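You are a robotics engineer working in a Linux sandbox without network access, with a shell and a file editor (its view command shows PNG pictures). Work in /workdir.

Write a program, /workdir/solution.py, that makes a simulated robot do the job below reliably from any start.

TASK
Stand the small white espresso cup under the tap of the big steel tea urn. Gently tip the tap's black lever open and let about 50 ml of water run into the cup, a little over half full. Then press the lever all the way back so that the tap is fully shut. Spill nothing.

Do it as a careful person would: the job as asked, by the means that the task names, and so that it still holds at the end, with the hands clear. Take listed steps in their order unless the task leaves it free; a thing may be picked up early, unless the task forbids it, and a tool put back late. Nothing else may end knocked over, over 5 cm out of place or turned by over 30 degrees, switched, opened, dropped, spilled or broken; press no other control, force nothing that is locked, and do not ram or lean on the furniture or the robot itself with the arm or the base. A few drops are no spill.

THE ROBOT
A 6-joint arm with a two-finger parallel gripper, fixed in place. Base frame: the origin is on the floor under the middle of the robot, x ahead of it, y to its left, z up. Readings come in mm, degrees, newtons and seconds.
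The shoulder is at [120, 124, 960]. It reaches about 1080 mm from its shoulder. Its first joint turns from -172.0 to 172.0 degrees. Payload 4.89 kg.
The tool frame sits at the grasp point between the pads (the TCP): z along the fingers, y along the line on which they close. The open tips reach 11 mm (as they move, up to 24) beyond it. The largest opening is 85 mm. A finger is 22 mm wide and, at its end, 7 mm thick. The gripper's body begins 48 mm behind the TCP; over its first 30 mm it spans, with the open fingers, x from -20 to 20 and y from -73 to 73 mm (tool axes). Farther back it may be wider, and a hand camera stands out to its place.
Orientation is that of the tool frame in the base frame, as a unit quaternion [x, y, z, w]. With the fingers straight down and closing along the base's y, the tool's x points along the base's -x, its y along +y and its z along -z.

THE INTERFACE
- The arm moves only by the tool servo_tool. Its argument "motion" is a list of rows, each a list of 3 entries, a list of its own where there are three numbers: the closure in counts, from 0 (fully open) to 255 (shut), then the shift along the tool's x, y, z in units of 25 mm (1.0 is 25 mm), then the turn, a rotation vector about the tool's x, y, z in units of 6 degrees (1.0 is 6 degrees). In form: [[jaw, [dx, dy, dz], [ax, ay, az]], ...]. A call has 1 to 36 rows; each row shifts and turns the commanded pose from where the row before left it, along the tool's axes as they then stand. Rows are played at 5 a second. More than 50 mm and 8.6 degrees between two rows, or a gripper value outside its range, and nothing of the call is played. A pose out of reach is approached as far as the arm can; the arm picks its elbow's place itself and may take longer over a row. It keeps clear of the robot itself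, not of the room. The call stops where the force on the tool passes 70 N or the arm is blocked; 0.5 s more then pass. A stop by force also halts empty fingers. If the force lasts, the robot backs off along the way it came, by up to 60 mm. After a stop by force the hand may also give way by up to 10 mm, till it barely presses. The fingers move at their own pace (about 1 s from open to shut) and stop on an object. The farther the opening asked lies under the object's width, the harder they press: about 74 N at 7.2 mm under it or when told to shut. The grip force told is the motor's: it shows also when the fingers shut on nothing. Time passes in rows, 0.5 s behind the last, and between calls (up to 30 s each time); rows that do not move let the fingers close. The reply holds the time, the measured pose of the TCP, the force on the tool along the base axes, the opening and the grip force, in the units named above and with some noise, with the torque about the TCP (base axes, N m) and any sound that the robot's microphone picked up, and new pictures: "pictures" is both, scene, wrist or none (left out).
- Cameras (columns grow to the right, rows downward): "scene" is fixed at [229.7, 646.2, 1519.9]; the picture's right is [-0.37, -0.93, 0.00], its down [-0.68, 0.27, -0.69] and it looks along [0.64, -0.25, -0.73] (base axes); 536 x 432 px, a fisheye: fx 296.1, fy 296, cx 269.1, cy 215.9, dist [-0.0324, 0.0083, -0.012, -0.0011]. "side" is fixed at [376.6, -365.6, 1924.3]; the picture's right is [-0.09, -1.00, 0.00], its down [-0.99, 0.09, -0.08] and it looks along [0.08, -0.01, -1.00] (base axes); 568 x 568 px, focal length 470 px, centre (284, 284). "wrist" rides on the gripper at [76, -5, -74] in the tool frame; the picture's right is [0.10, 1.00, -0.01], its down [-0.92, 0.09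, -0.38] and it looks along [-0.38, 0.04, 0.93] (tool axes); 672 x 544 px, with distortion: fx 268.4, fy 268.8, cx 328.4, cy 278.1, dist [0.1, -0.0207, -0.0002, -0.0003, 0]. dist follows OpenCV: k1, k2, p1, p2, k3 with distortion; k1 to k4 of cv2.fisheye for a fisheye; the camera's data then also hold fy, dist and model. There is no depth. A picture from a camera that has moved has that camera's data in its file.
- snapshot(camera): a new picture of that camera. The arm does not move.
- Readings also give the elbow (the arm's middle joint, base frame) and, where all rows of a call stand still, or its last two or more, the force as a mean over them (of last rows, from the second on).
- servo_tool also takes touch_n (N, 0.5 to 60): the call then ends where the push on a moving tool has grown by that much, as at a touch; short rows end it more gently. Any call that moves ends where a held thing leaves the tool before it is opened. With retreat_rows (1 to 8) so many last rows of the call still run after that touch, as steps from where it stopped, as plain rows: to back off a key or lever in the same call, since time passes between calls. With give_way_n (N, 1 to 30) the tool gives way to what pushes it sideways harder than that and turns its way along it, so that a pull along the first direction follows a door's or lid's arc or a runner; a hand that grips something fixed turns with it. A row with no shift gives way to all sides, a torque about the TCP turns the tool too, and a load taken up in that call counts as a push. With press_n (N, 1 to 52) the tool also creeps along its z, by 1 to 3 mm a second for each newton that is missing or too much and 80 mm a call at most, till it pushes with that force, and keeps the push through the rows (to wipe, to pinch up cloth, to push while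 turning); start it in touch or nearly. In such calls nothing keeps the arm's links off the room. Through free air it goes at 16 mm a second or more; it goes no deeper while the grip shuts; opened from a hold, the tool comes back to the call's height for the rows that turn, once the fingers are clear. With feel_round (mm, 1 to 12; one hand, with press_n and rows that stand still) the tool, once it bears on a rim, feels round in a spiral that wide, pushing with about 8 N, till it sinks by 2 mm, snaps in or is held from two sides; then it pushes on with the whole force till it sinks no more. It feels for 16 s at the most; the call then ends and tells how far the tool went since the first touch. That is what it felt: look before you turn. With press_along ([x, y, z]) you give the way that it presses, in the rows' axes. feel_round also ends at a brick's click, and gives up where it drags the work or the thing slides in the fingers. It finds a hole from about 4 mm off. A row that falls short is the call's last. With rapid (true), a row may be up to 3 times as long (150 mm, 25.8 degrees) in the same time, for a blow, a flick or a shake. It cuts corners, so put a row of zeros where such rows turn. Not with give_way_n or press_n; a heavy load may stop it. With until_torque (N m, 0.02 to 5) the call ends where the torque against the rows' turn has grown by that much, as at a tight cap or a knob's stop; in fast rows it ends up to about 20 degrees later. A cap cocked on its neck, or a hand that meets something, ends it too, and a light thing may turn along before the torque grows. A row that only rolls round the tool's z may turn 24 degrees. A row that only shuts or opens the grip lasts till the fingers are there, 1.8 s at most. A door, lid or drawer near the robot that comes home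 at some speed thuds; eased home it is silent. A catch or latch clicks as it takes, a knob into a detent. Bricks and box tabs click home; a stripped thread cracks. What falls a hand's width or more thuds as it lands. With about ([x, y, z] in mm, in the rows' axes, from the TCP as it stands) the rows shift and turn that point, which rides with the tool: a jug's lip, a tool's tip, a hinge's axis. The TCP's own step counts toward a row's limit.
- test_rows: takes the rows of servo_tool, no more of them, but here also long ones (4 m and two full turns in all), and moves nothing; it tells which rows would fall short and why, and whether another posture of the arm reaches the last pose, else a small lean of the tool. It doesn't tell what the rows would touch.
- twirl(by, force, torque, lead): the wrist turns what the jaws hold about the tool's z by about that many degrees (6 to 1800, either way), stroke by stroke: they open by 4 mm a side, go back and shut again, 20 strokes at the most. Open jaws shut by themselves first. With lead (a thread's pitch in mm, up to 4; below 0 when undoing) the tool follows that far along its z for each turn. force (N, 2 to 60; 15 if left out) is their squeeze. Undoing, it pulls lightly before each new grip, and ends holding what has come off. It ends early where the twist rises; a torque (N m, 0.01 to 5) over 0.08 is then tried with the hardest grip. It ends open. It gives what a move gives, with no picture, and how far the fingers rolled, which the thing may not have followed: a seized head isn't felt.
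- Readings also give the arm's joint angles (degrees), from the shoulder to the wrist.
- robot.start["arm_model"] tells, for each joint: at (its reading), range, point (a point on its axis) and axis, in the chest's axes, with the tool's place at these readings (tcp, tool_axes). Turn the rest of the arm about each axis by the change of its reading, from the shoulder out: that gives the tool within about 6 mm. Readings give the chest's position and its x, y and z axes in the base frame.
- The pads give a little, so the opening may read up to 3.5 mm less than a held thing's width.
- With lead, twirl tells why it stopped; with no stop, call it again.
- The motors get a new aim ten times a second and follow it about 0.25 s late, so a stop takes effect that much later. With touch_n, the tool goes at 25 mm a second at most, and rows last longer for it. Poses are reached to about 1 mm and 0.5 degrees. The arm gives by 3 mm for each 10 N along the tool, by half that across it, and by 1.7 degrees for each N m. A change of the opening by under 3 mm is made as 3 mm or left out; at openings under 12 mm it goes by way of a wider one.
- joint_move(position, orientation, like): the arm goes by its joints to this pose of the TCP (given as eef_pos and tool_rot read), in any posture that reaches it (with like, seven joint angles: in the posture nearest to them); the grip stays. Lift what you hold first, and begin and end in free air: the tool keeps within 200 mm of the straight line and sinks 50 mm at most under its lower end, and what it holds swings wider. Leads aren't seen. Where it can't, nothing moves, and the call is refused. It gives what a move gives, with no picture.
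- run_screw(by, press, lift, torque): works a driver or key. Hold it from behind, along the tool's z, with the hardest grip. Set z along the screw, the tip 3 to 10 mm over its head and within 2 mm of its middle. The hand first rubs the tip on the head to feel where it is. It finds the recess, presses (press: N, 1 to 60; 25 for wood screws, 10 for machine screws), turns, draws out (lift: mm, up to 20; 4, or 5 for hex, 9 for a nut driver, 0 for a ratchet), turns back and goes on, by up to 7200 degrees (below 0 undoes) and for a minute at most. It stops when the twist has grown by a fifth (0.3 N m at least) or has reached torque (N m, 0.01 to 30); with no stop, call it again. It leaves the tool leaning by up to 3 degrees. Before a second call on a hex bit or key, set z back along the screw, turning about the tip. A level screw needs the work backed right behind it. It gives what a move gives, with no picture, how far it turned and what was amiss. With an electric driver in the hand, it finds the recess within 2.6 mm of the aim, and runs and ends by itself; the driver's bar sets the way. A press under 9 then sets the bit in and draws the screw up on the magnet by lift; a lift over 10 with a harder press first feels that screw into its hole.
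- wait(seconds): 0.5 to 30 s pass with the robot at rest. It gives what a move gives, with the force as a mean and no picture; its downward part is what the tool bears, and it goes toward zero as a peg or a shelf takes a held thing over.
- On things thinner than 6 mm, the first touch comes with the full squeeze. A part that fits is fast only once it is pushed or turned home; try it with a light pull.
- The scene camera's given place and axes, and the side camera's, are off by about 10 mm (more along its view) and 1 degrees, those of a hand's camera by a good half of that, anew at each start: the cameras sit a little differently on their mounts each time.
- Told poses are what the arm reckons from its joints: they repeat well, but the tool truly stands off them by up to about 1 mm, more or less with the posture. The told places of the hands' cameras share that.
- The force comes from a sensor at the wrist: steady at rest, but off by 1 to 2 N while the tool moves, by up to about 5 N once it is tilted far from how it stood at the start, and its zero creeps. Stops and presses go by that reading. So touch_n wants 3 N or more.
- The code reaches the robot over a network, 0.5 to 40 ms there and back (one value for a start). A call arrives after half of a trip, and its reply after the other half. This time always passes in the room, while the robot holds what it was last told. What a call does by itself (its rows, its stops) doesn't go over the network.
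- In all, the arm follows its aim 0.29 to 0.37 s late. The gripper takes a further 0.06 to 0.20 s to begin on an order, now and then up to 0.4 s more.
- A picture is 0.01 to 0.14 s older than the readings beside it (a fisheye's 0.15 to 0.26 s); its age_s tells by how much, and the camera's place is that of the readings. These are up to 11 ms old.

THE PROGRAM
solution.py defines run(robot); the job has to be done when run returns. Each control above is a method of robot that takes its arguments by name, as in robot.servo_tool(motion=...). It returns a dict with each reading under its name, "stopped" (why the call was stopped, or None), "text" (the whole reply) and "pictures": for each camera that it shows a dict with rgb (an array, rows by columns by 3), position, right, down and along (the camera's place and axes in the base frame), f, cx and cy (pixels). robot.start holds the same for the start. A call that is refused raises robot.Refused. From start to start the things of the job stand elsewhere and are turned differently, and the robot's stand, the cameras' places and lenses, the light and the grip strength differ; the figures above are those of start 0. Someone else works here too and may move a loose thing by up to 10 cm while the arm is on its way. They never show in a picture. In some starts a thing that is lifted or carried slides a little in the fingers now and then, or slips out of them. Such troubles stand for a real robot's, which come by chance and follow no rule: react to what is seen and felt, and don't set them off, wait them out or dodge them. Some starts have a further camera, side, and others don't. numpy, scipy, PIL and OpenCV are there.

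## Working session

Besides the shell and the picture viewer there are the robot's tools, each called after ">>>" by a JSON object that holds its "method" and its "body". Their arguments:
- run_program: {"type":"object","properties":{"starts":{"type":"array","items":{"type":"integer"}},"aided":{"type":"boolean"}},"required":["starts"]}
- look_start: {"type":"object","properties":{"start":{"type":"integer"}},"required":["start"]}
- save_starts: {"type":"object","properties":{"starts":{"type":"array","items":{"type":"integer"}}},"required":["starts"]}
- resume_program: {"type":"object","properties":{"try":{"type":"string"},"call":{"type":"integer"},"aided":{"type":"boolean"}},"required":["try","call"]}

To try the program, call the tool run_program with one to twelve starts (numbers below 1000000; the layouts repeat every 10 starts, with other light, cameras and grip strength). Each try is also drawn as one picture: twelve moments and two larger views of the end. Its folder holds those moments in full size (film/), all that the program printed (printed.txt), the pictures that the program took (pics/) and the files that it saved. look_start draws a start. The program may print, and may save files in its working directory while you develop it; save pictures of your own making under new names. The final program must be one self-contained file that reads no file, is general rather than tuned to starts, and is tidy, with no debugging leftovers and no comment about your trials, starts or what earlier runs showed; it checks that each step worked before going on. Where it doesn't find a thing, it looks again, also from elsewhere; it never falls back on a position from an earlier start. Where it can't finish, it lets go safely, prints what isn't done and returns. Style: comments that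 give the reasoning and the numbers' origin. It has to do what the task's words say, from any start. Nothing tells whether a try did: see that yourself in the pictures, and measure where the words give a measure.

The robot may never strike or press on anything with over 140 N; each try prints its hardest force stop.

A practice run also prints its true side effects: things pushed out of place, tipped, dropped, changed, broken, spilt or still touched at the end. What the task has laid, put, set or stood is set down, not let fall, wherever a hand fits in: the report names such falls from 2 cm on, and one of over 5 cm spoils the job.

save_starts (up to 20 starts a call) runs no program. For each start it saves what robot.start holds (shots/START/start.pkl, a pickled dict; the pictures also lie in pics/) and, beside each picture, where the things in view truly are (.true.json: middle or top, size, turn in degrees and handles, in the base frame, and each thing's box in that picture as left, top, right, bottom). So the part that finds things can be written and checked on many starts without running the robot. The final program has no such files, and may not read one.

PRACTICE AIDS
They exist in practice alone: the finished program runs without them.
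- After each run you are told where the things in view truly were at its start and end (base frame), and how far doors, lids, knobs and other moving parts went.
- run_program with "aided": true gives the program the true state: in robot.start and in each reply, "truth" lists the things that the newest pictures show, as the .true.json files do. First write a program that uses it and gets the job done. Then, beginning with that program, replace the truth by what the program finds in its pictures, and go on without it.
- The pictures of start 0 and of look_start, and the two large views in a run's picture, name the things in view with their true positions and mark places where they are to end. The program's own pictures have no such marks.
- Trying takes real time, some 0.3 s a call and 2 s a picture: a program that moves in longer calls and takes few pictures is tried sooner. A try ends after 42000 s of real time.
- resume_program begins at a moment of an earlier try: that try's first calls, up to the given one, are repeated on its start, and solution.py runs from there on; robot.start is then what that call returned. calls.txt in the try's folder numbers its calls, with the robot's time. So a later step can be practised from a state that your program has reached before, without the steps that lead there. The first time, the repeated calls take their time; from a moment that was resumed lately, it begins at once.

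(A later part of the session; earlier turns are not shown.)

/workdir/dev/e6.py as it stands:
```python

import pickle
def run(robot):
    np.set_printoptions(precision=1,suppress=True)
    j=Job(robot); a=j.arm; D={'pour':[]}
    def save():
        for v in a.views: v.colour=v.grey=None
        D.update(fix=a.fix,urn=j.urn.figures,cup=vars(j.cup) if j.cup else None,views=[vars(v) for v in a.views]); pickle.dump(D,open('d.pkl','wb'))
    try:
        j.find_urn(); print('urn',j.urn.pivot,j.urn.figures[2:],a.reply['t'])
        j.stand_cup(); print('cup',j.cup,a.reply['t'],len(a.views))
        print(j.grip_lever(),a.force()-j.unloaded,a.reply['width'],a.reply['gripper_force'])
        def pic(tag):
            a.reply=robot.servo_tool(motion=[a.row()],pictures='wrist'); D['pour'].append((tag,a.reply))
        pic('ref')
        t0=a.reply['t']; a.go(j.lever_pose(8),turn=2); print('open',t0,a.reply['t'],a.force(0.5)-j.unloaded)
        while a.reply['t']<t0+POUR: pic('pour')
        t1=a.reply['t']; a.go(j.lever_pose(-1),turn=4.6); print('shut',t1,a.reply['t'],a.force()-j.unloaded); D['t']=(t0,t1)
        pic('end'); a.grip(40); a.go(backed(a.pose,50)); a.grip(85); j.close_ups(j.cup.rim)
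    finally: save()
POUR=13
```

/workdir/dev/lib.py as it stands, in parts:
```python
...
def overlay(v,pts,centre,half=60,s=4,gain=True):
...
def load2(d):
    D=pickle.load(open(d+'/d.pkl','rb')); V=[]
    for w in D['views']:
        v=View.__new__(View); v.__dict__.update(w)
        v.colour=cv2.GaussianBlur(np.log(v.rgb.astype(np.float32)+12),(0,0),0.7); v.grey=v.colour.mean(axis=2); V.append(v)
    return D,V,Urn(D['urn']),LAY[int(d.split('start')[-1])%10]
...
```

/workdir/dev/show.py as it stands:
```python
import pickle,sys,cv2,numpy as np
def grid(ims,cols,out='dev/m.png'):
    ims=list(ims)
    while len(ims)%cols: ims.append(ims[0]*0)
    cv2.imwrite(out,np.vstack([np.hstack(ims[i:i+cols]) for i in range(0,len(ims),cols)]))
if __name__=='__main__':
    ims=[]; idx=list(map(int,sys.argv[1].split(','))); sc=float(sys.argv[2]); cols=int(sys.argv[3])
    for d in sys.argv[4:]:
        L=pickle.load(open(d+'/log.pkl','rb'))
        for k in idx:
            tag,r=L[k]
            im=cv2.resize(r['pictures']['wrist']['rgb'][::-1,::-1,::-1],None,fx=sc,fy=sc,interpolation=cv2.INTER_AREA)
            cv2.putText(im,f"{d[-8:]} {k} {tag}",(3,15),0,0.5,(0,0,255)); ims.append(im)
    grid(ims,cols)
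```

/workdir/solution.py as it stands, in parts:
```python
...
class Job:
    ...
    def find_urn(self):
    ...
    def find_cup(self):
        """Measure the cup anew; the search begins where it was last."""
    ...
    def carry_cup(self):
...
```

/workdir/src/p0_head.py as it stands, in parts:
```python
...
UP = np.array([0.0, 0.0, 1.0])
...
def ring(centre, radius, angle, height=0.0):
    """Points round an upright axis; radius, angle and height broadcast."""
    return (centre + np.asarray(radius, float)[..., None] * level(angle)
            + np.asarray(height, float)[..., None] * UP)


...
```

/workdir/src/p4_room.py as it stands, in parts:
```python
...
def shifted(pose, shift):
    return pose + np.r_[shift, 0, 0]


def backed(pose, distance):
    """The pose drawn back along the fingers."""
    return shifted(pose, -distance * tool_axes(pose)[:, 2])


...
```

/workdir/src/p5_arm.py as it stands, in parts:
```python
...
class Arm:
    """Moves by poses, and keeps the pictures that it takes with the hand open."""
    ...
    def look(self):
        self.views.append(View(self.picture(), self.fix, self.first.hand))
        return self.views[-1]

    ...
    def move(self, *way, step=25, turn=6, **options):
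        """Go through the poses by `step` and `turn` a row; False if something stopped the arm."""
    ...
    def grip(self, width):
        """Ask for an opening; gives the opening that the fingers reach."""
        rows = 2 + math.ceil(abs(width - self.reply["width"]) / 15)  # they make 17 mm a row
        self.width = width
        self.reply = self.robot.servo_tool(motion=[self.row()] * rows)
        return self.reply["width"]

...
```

View /workdir/dev/m.png

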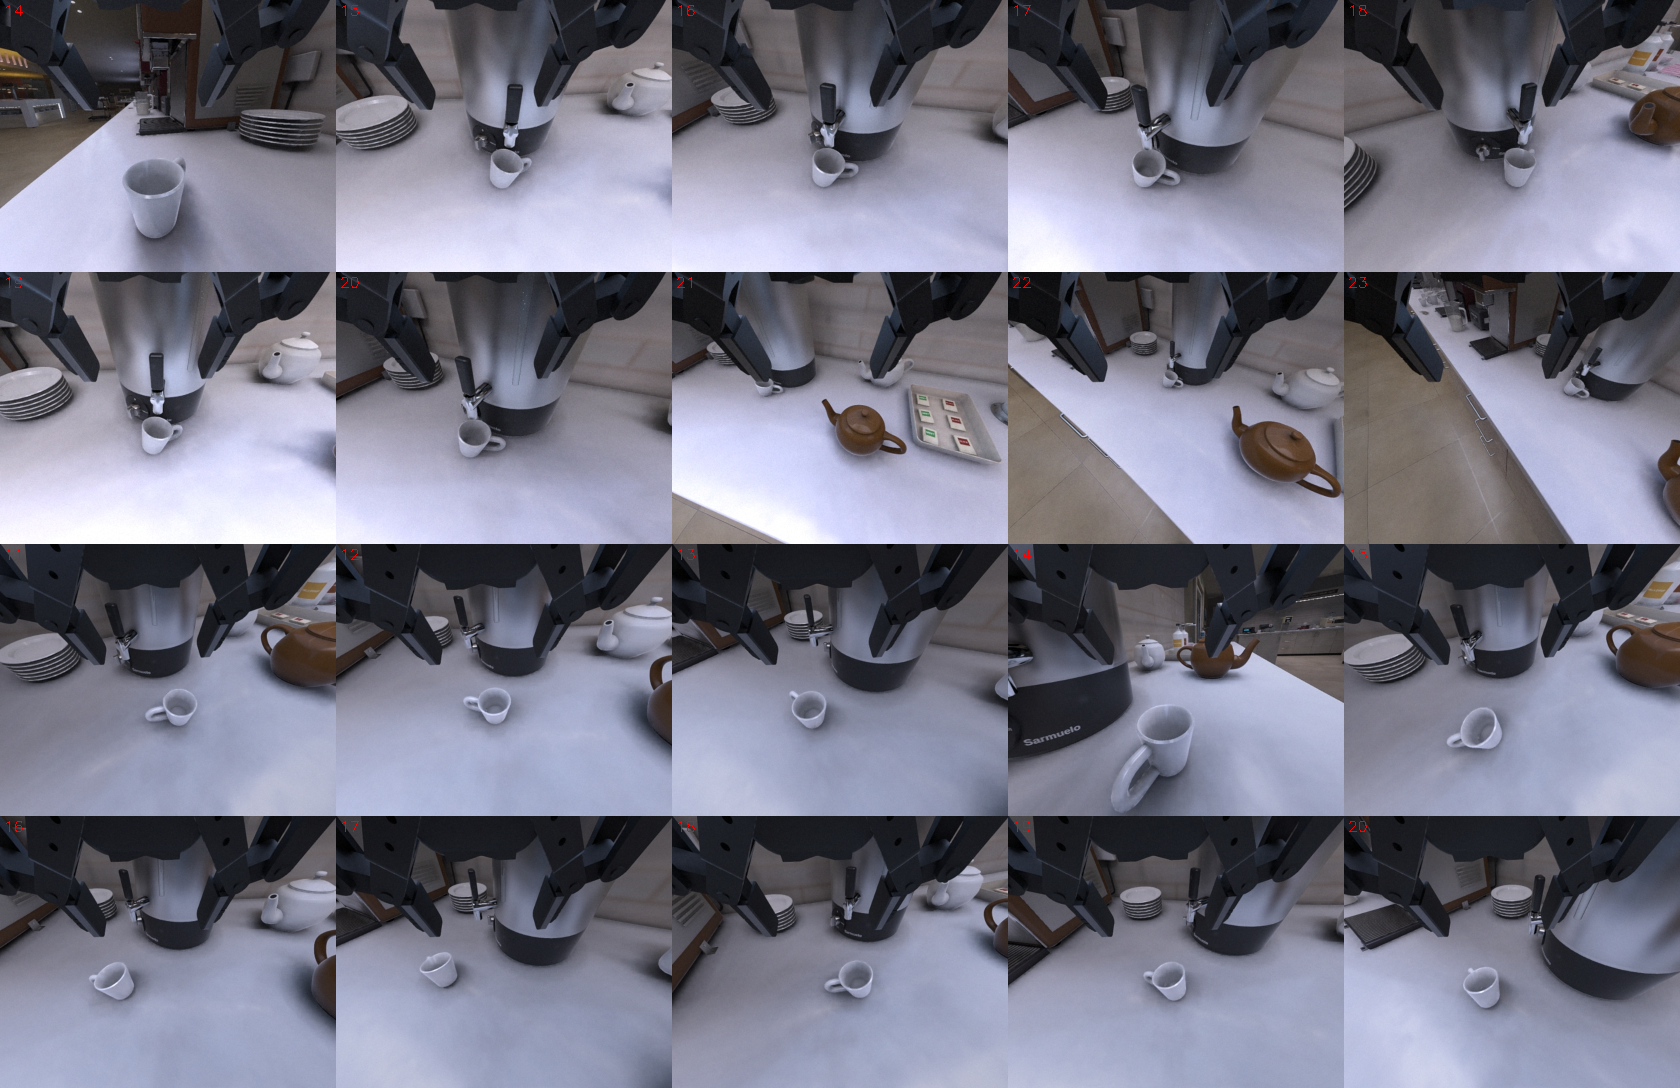

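```bash
cd /workdir && cat > dev/t8.py <<'EOF'
from lib import *
D,V,u,T=load2('runs/011_start2'); c=np.array([482.6,-678,927.5]); A=np.arange(0,360,15.)
ims=[overlay(V[k],ring(c,30,A),c,60,3) for k in (15,16,17,19)]
D,V,u,T=load2('runs/011_start16'); c=np.array([599.4,95,945.5])
ims+=[overlay(V[k],ring(c,30,A),c,60,3) for k in (15,18,19)]+[overlay(V[12],ring(T['cup'],30,A),T['cup'],60,3)]
grid(ims,4)
EOF
timeout 100 python dev/t8.py; sed -n 44,72p runs/011_start16/calls.txt | tr '\n' ';'; ls runs/011_start16 runs/011_start16/film
```

```text
44 45.4 s test_rows;45 45.4 s test_rows;46 49.9 s servo_tool;47 49.9 s snapshot;48 54.3 s servo_tool;49 56.1 s servo_tool;50 57.4 s servo_tool;51 59.5 s servo_tool;52 63.1 s servo_tool;53 63.2 s test_rows;54 65.9 s servo_tool;55 65.9 s snapshot;56 65.9 s test_rows;57 67.8 s servo_tool;58 67.8 s snapshot;59 67.9 s test_rows;60 69.7 s servo_tool;61 69.7 s snapshot;62 70.8 s test_rows;63 73.3 s servo_tool;64 73.3 s snapshot;65 73.3 s test_rows;66 75.2 s servo_tool;67 75.2 s snapshot;68 75.2 s test_rows;69 77.1 s servo_tool;70 77.1 s snapshot;71 78.2 s test_rows;72 82.3 s servo_tool;runs/011_start16:
calls.txt
d.pkl
film
film.png
pics
printed.txt
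solution.py

runs/011_start16/film:
00_0s.png
01_19s.png
02_32s.png
03_54s.png
04_66s.png
05_89s.png
06_103s.png
07_124s.png
08_141s.png
09_171s.png
10_193s.png
11_223s.png
```

View /workdir/dev/m.png

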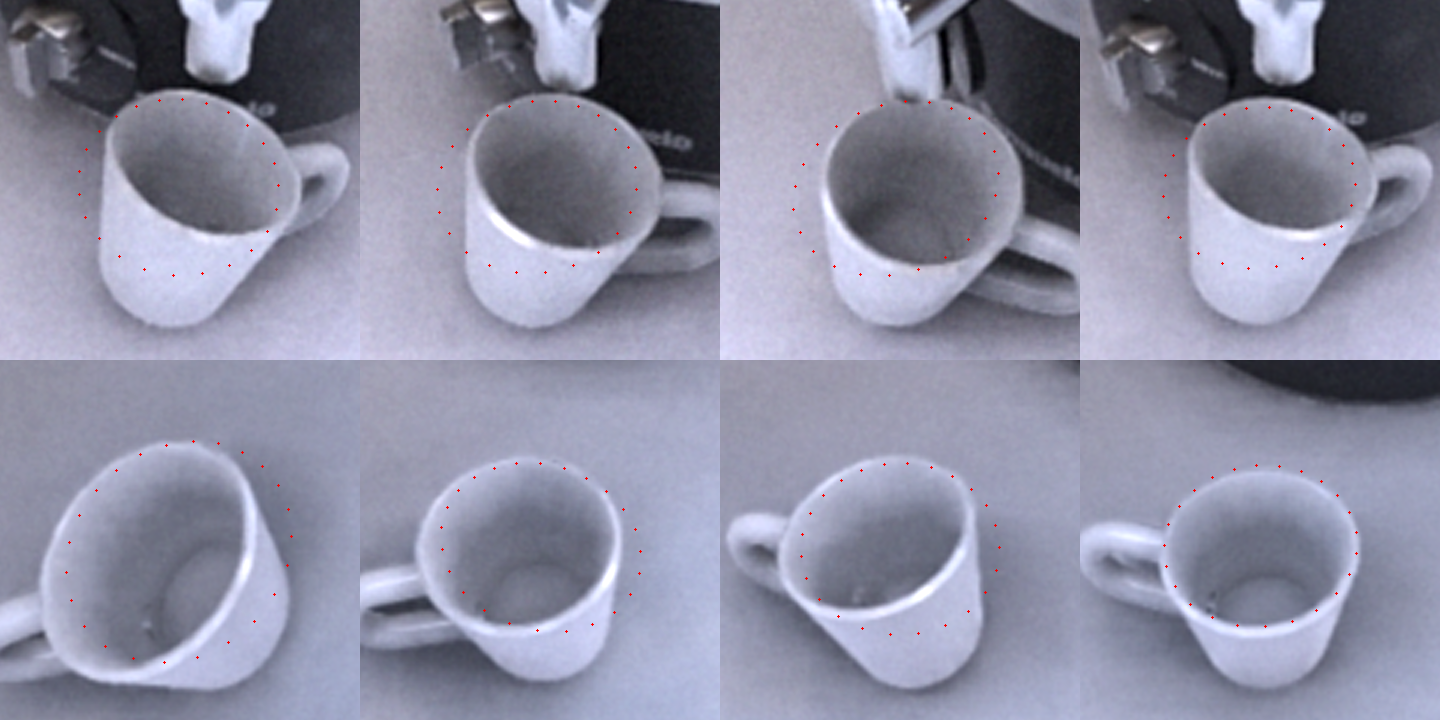

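```bash
cd /workdir
cat > dev/spy.py <<'EOF'

class Spy:
    """dev: prints the true cup state after each call of the chosen range"""
    def __init__(s,robot,lo=0,hi=9999): s.r=robot; s.start=robot.start; s.Refused=robot.Refused; s.n=0; s.lo=lo; s.hi=hi; s.last=None
    def __getattr__(s,name):
        def f(**k):
            s.n+=1
            if s.n>s.hi: raise SystemExit
            on=s.n>=s.lo and name=='servo_tool'
            if on: k.setdefault('pictures','wrist')
            r=getattr(s.r,name)(**k)
            if on:
                c=[t for t in r.get('truth',[]) if t['name']=='espresso cup']
                print(s.n,r['t'],len(k['motion']),(r['stopped'] or '')[:70],r['eef_pos'],r['ft_force'],r['width'],r['gripper_force'],[(t['centre'],t['yaw'],t['tilt'],t['foot_top_z']) for t in c],[l for l in r['text'].split('\n') if 'sound' in l or 'heard' in l])
            return r
        return f
EOF
cat > dev/e7.py <<'EOF'

def run(robot):
    j=Job(Spy(robot,9999)); a=j.arm
    j.find_urn(); j.find_cup(); print(j.cup); a.robot.lo=0; j.carry_cup(); print(a.pose)
EOF
cat src/p*.py dev/spy.py dev/e7.py > solution.py
```

```text
(no output)
```

>>> {"method": "run_program", "body": {"starts": [2,16], "aided": true}}

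```text
start 2: the program ran to its end; ended at 65 s after 52 calls; force stops 0; side effects: none; picture: runs/012_start2/film.png
truly, at the start (base frame, mm): espresso cup middle [642.0, -544.0, 901.0], turned -51.0 degrees; teapot lid middle [104.0, -549.0, 1001.0], turned 159.0 degrees; tea urn tap lever middle [473.0, -683.0, 1044.0], turned to 0.0 degrees (shut 0.0, open 60.0); teapot middle [107.0, -550.0, 932.0], turned 159.0 degrees
truly, at the end (base frame, mm): espresso cup middle [712.0, -547.0, 901.0], turned -50.0 degrees; tea urn tap lever middle [473.0, -683.0, 1044.0], turned to 0.0 degrees (shut 0.0, open 60.0); tea urn heat dial middle [518.0, -743.0, 924.0], turned to 180.0 degrees (shut 180.0, open 0.0); tea urn middle [440.0, -806.0, 1066.0], turned 165.0 degrees; saucer middle [762.0, -872.0, 938.0], turned 54.0 degrees; saucer middle [762.0, -872.0, 927.0], turned 54.0 degrees; saucer middle [762.0, -872.0, 916.0], turned 54.0 degrees; saucer middle [762.0, -872.0, 906.0], turned 54.0 degrees; saucer middle [762.0, -872.0, 895.0], turned 54.0 degrees; saucer middle [762.0, -872.0, 884.0], turned 54.0 degrees; half cup button middle [986.0, -572.0, 1217.0], slid to -0.0 (shut 0.0, open 4.0); urn lid middle [433.0, -831.0, 1273.0], turned 165.0 degrees
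truly, parts that move: tea urn tap lever turns from 0 (shut) to 60 (open) degrees: 0 at the start, 0 to 0 on the way, 0 at the end; tea urn heat dial turns from 180 (shut) to 0 (open) degrees: 180 at the start, 180 to 180 on the way, 180 at the end; half cup button slides from 0 (shut) to 4 (open) mm: -0 at the start, -0 to -0 on the way, -0 at the end
namespace(rim=array([ 630.50116725, -530.5125977 ,  927.14616519]), wide=np.float64(0.9700000000000001), handle=np.float64(306.0))
46 50.8 6  [625.2, -529.0, 1007.2] [-1.1, 1.7, 1.9] 85.3 0.2 [([642.0, -544.0, 901.0], -51.0, 0, [874.0, 929.0])] []
48 55.3 18  [625.0, -529.0, 926.9] [-0.4, 2.5, 2.4] 85.3 0.0 [([712.0, -547.0, 901.0], -50.0, 0, [874.0, 929.0])] []
49 57.6 5  [624.7, -529.0, 927.0] [-0.4, 2.1, 2.4] 55.1 0.0 [([712.0, -547.0, 901.0], -50.0, 0, [874.0, 929.0])] []
50 58.9 3  [624.7, -529.0, 927.0] [-0.2, 2.1, 2.2] 51.8 0.0 [([712.0, -547.0, 901.0], -50.0, 0, [874.0, 929.0])] []
51 61.2 5  [624.7, -529.0, 927.0] [-0.4, 2.0, 2.2] 85.3 0.1 [([712.0, -547.0, 901.0], -50.0, 0, [874.0, 929.0])] []
52 65.4 17  [625.3, -529.4, 1007.9] [-0.6, 1.9, 1.5] 85.3 0.0 [([712.0, -547.0, 901.0], -50.0, 0, [874.0, 929.0])] []
[ 625.3        -529.4        1007.9         -13.7313058    45.97862031]

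start 16: the program ran to its end; ended at 73 s after 53 calls; force stops 0; side effects: none; picture: runs/012_start16/film.png
truly, at the start (base frame, mm): espresso cup middle [604.0, 32.0, 919.0], turned 73.0 degrees; tea urn tap lever middle [718.0, 64.0, 1064.0], turned to 0.0 degrees (shut 0.0, open 60.0); urn lid middle [819.0, -54.0, 1298.0], turned -139.0 degrees; teapot lid middle [539.0, -320.0, 1020.0], turned -7.0 degrees
truly, at the end (base frame, mm): espresso cup middle [714.0, 85.0, 919.0], turned 95.0 degrees; tea urn tap lever middle [718.0, 64.0, 1064.0], turned to 0.0 degrees (shut 0.0, open 60.0); tea urn heat dial middle [794.0, 68.0, 942.0], turned to 180.0 degrees (shut 180.0, open 0.0); tea urn middle [803.0, -35.0, 1087.0], turned -139.0 degrees; saucer middle [933.0, 241.0, 957.0], turned 80.0 degrees; saucer middle [933.0, 241.0, 946.0], turned 80.0 degrees; saucer middle [933.0, 241.0, 935.0], turned 80.0 degrees; saucer middle [933.0, 241.0, 924.0], turned 80.0 degrees; saucer middle [933.0, 241.0, 913.0], turned 80.0 degrees; saucer middle [933.0, 241.0, 902.0], turned 80.0 degrees; urn lid middle [819.0, -54.0, 1298.0], turned -139.0 degrees; tea top drawer middle [547.0, 263.0, 689.0], slid to 0.0 (shut 0.0, open 400.0)
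truly, parts that move: tea urn tap lever turns from 0 (shut) to 60 (open) degrees: 0 at the start, 0 to 0 on the way, 0 at the end; hot chocolate machine mains switch turns from 0 (shut) to 50 (open) degrees: -0 at the start, -0 to -0 on the way, -0 at the end; half cup button slides from 0 (shut) to 4 (open) mm: -0 at the start, -0 to -0 on the way, -0 at the end; hot chocolate button slides from 0 (shut) to 4 (open) mm: -0 at the start, -0 to -0 on the way, -0 at the end; tea urn heat dial turns from 180 (shut) to 0 (open) degrees: 180 at the start, 180 to 180 on the way, 180 at the end; tea top drawer slides from 0 (shut) to 400 (open) mm: 0 at the start, 0 to 0 on the way, 0 at the end
namespace(rim=array([597.36009435,  14.42246281, 945.16621857]), wide=np.float64(1.0133333333333334), handle=np.float64(74.0))
46 49.9 19  [596.0, 20.6, 1025.2] [-0.9, 1.1, 0.5] 85.2 0.0 [([604.0, 32.0, 919.0], 73.0, 0, [891.0, 947.0])] []
48 54.3 18  [595.7, 19.7, 945.2] [-1.0, 1.6, 1.0] 85.2 0.1 [([604.0, 32.0, 919.0], 73.0, 0, [891.0, 947.0])] []
49 56.1 4  [595.6, 19.8, 945.2] [-0.9, 1.3, 1.0] 61.7 19.3 [([603.0, 32.0, 919.0], 73.0, 0, [891.0, 947.0])] []
50 64.4 21  [711.4, 72.3, 956.2] [-0.9, 1.8, -0.7] 61.7 19.2 [([714.0, 86.0, 930.0], 94.0, 1, [902.0, 958.0])] []
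51 67.1 11 stopped in row 11: the force on the tool changed by as much as was ask [711.3, 71.7, 945.5] [-0.2, 1.7, 1.0] 61.7 19.6 [([714.0, 85.0, 919.0], 95.0, 0, [891.0, 947.0])] []
52 69.0 4  [711.3, 71.7, 945.5] [-0.6, 1.5, 0.6] 85.2 0.1 [([714.0, 85.0, 919.0], 95.0, 0, [891.0, 947.0])] []
53 72.8 16  [678.9, 108.6, 996.4] [0.2, 1.6, -0.4] 85.2 0.2 [([714.0, 85.0, 919.0], 95.0, 0, [891.0, 947.0])] []
[678.9        108.6        996.4        -49.17842273  46.09959798]
```

```bash
cd /workdir
cat > solution.py <<'EOF'
def run(robot):
    r=robot.snapshot(camera='wrist')
    print([t for t in r['truth'] if t['name']=='espresso cup'])
EOF
sed -n 46,56p runs/011_start2/calls.txt | tr '\n' ';'
```

```text
46 51.4 s servo_tool;47 51.4 s snapshot;48 55.8 s servo_tool;49 58.4 s servo_tool;50 66.3 s servo_tool;51 70.1 s servo_tool;52 71.3 s servo_tool;53 73.2 s servo_tool;54 77.2 s servo_tool;55 77.2 s test_rows;56 79.5 s servo_tool;
```

>>> {"method": "resume_program", "body": {"try": "011_start16", "call": 55, "aided": true}}

```text
start 16: the program ran to its end; ended at 66 s after 1 calls; force stops 0; side effects: none; picture: runs/013_start16/film.png
truly, at the start (base frame, mm): espresso cup middle [604.0, 32.0, 919.0], turned 73.0 degrees; tea urn tap lever middle [718.0, 64.0, 1064.0], turned to 0.0 degrees (shut 0.0, open 60.0); urn lid middle [819.0, -54.0, 1298.0], turned -139.0 degrees; teapot lid middle [539.0, -320.0, 1020.0], turned -7.0 degrees
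truly, at the end (base frame, mm): espresso cup middle [605.0, 113.0, 918.0], turned 73.0 degrees; tea urn tap lever middle [718.0, 64.0, 1064.0], turned to 0.0 degrees (shut 0.0, open 60.0); tea urn heat dial middle [794.0, 68.0, 942.0], turned to 180.0 degrees (shut 180.0, open 0.0); tea urn middle [803.0, -35.0, 1087.0], turned -139.0 degrees; urn lid middle [819.0, -54.0, 1298.0], turned -139.0 degrees; teapot lid middle [539.0, -320.0, 1020.0], turned -7.0 degrees; saucer middle [933.0, 241.0, 957.0], turned 80.0 degrees; saucer middle [933.0, 241.0, 946.0], turned 80.0 degrees; teapot middle [535.0, -320.0, 951.0], turned -7.0 degrees; saucer middle [933.0, 241.0, 935.0], turned 80.0 degrees; saucer middle [933.0, 241.0, 924.0], turned 80.0 degrees; saucer middle [933.0, 241.0, 913.0], turned 80.0 degrees; saucer middle [933.0, 241.0, 902.0], turned 80.0 degrees; tea top drawer middle [547.0, 263.0, 689.0], slid to 0.0 (shut 0.0, open 400.0)
truly, parts that move: tea urn tap lever turns from 0 (shut) to 60 (open) degrees: 0 at the start, 0 to 0 on the way, 0 at the end; hot chocolate machine mains switch turns from 0 (shut) to 50 (open) degrees: -0 at the start, -0 to -0 on the way, -0 at the end; half cup button slides from 0 (shut) to 4 (open) mm: -0 at the start, -0 to -0 on the way, -0 at the end; hot chocolate button slides from 0 (shut) to 4 (open) mm: -0 at the start, -0 to -0 on the way, -0 at the end; tea urn heat dial turns from 180 (shut) to 0 (open) degrees: 180 at the start, 180 to 180 on the way, 180 at the end; tea top drawer slides from 0 (shut) to 400 (open) mm: 0 at the start, 0 to 0 on the way, 0 at the end
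[{'name': 'espresso cup', 'centre': [605.0, 113.0, 918.0], 'size': [99.0, 60.0, 56.0], 'yaw': 73.0, 'tilt': 16, 'foot_top_z': [877.0, 958.0], 'handles': [[618.0, 153.0, 909.0]]}]
```

```bash
cd /workdir && cat > dev/e8.py <<'EOF'

def run(robot):
    print(robot.start['text'][:300].replace('\n','; '))
    a=Arm(Spy(robot)); a.width=54.5; a.grip(54.5); a.look()
    a.move(shifted(a.pose,-16*UP),step=1.5,touch_n=4); a.grip(64); a.grip(85)
    for k in range(4): a.move(backed(a.pose,8),step=5)
EOF
cat src/p*.py dev/spy.py dev/e8.py > solution.py
```

```text
(no output)
```

>>> {"method": "resume_program", "body": {"try": "011_start2", "call": 51, "aided": true}}

```text
start 2: the program ran to its end; ended at 82 s after 10 calls; force stops 0; side effects: none; picture: runs/014_start2/film.png
truly, at the start (base frame, mm): espresso cup middle [642.0, -544.0, 901.0], turned -51.0 degrees; teapot lid middle [104.0, -549.0, 1001.0], turned 159.0 degrees; tea urn tap lever middle [473.0, -683.0, 1044.0], turned to 0.0 degrees (shut 0.0, open 60.0); teapot middle [107.0, -550.0, 932.0], turned 159.0 degrees
truly, at the end (base frame, mm): espresso cup middle [464.0, -682.0, 900.0], turned -168.0 degrees; tea urn tap lever middle [473.0, -683.0, 1044.0], turned to 0.0 degrees (shut 0.0, open 60.0); tea urn heat dial middle [518.0, -743.0, 924.0], turned to 180.0 degrees (shut 180.0, open 0.0); tea urn middle [440.0, -806.0, 1066.0], turned 165.0 degrees; saucer middle [762.0, -872.0, 938.0], turned 54.0 degrees; saucer middle [762.0, -872.0, 927.0], turned 54.0 degrees; urn lid middle [433.0, -831.0, 1273.0], turned 165.0 degrees; saucer middle [762.0, -872.0, 916.0], turned 54.0 degrees; saucer middle [762.0, -872.0, 906.0], turned 54.0 degrees; saucer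 middle [762.0, -872.0, 895.0], turned 54.0 degrees; saucer middle [762.0, -872.0, 884.0], turned 54.0 degrees; teapot middle [107.0, -550.0, 932.0], turned 159.0 degrees; teapot lid middle [104.0, -549.0, 1001.0], turned 159.0 degrees
truly, parts that move: tea urn tap lever turns from 0 (shut) to 60 (open) degrees: 0 at the start, 0 to 0 on the way, 0 at the end; tea urn heat dial turns from 180 (shut) to 0 (open) degrees: 180 at the start, 180 to 180 on the way, 180 at the end; half cup button slides from 0 (shut) to 4 (open) mm: -0 at the start, -0 to -0 on the way, -0 at the end; tea top drawer slides from 0 (shut) to 392 (open) mm: 0 at the start, 0 to 0 on the way, 0 at the end
t: 70.1; eef_pos: [477.6, -674.0, 938.4]; tool_rot: [0.824, 0.424, -0.335, 0.171]; ft_force: [0.3, 0.7, -1.5]; torque: [-0.1, 0.02, -0.02]; width: 59.8; gripper_force: 17.6; joint angles: [-56.5, 43.7, 0.0, 74.9, 137.7, 130.6, 61.9]; elbow: [228.2, -241.0, 1267.0]; joints allow a turn about the tool's z of: 
2 71.5 3  [477.7, -673.9, 938.4] [0.2, 0.6, -1.1] 59.8 18.2 [([464.0, -680.0, 900.0], -167.0, 16, [860.0, 940.0])] []
4 72.9 12 stopped in row 4: the force on the tool changed by as much as was aske [477.7, -673.7, 938.4] [0.3, 0.6, -0.7] 59.8 17.8 [([464.0, -680.0, 900.0], -167.0, 16, [860.0, 940.0])] []
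5 74.4 3  [477.6, -673.7, 938.2] [0.1, 0.4, -0.5] 64.1 0.1 [([464.0, -682.0, 900.0], -168.0, 16, [858.0, 941.0])] []
6 76.4 4  [477.5, -673.7, 938.2] [0.1, 0.3, -0.6] 85.3 0.0 [([464.0, -682.0, 900.0], -168.0, 16, [858.0, 941.0])] []
7 77.7 3  [480.8, -669.7, 944.0] [0.0, -0.4, -1.4] 85.3 0.1 [([464.0, -682.0, 900.0], -168.0, 16, [858.0, 941.0])] []
8 79.0 3  [483.6, -665.3, 950.2] [0.2, -0.1, -1.2] 85.3 0.2 [([464.0, -682.0, 900.0], -168.0, 16, [858.0, 941.0])] []
9 80.3 3  [487.1, -660.6, 955.7] [-0.1, 0.0, -0.9] 85.3 0.0 [([464.0, -682.0, 900.0], -168.0, 16, [858.0, 941.0])] []
10 81.7 3  [490.6, -656.5, 961.4] [-0.3, -0.1, -0.9] 85.3 0.0 [([464.0, -682.0, 900.0], -168.0, 16, [858.0, 941.0])] []
```

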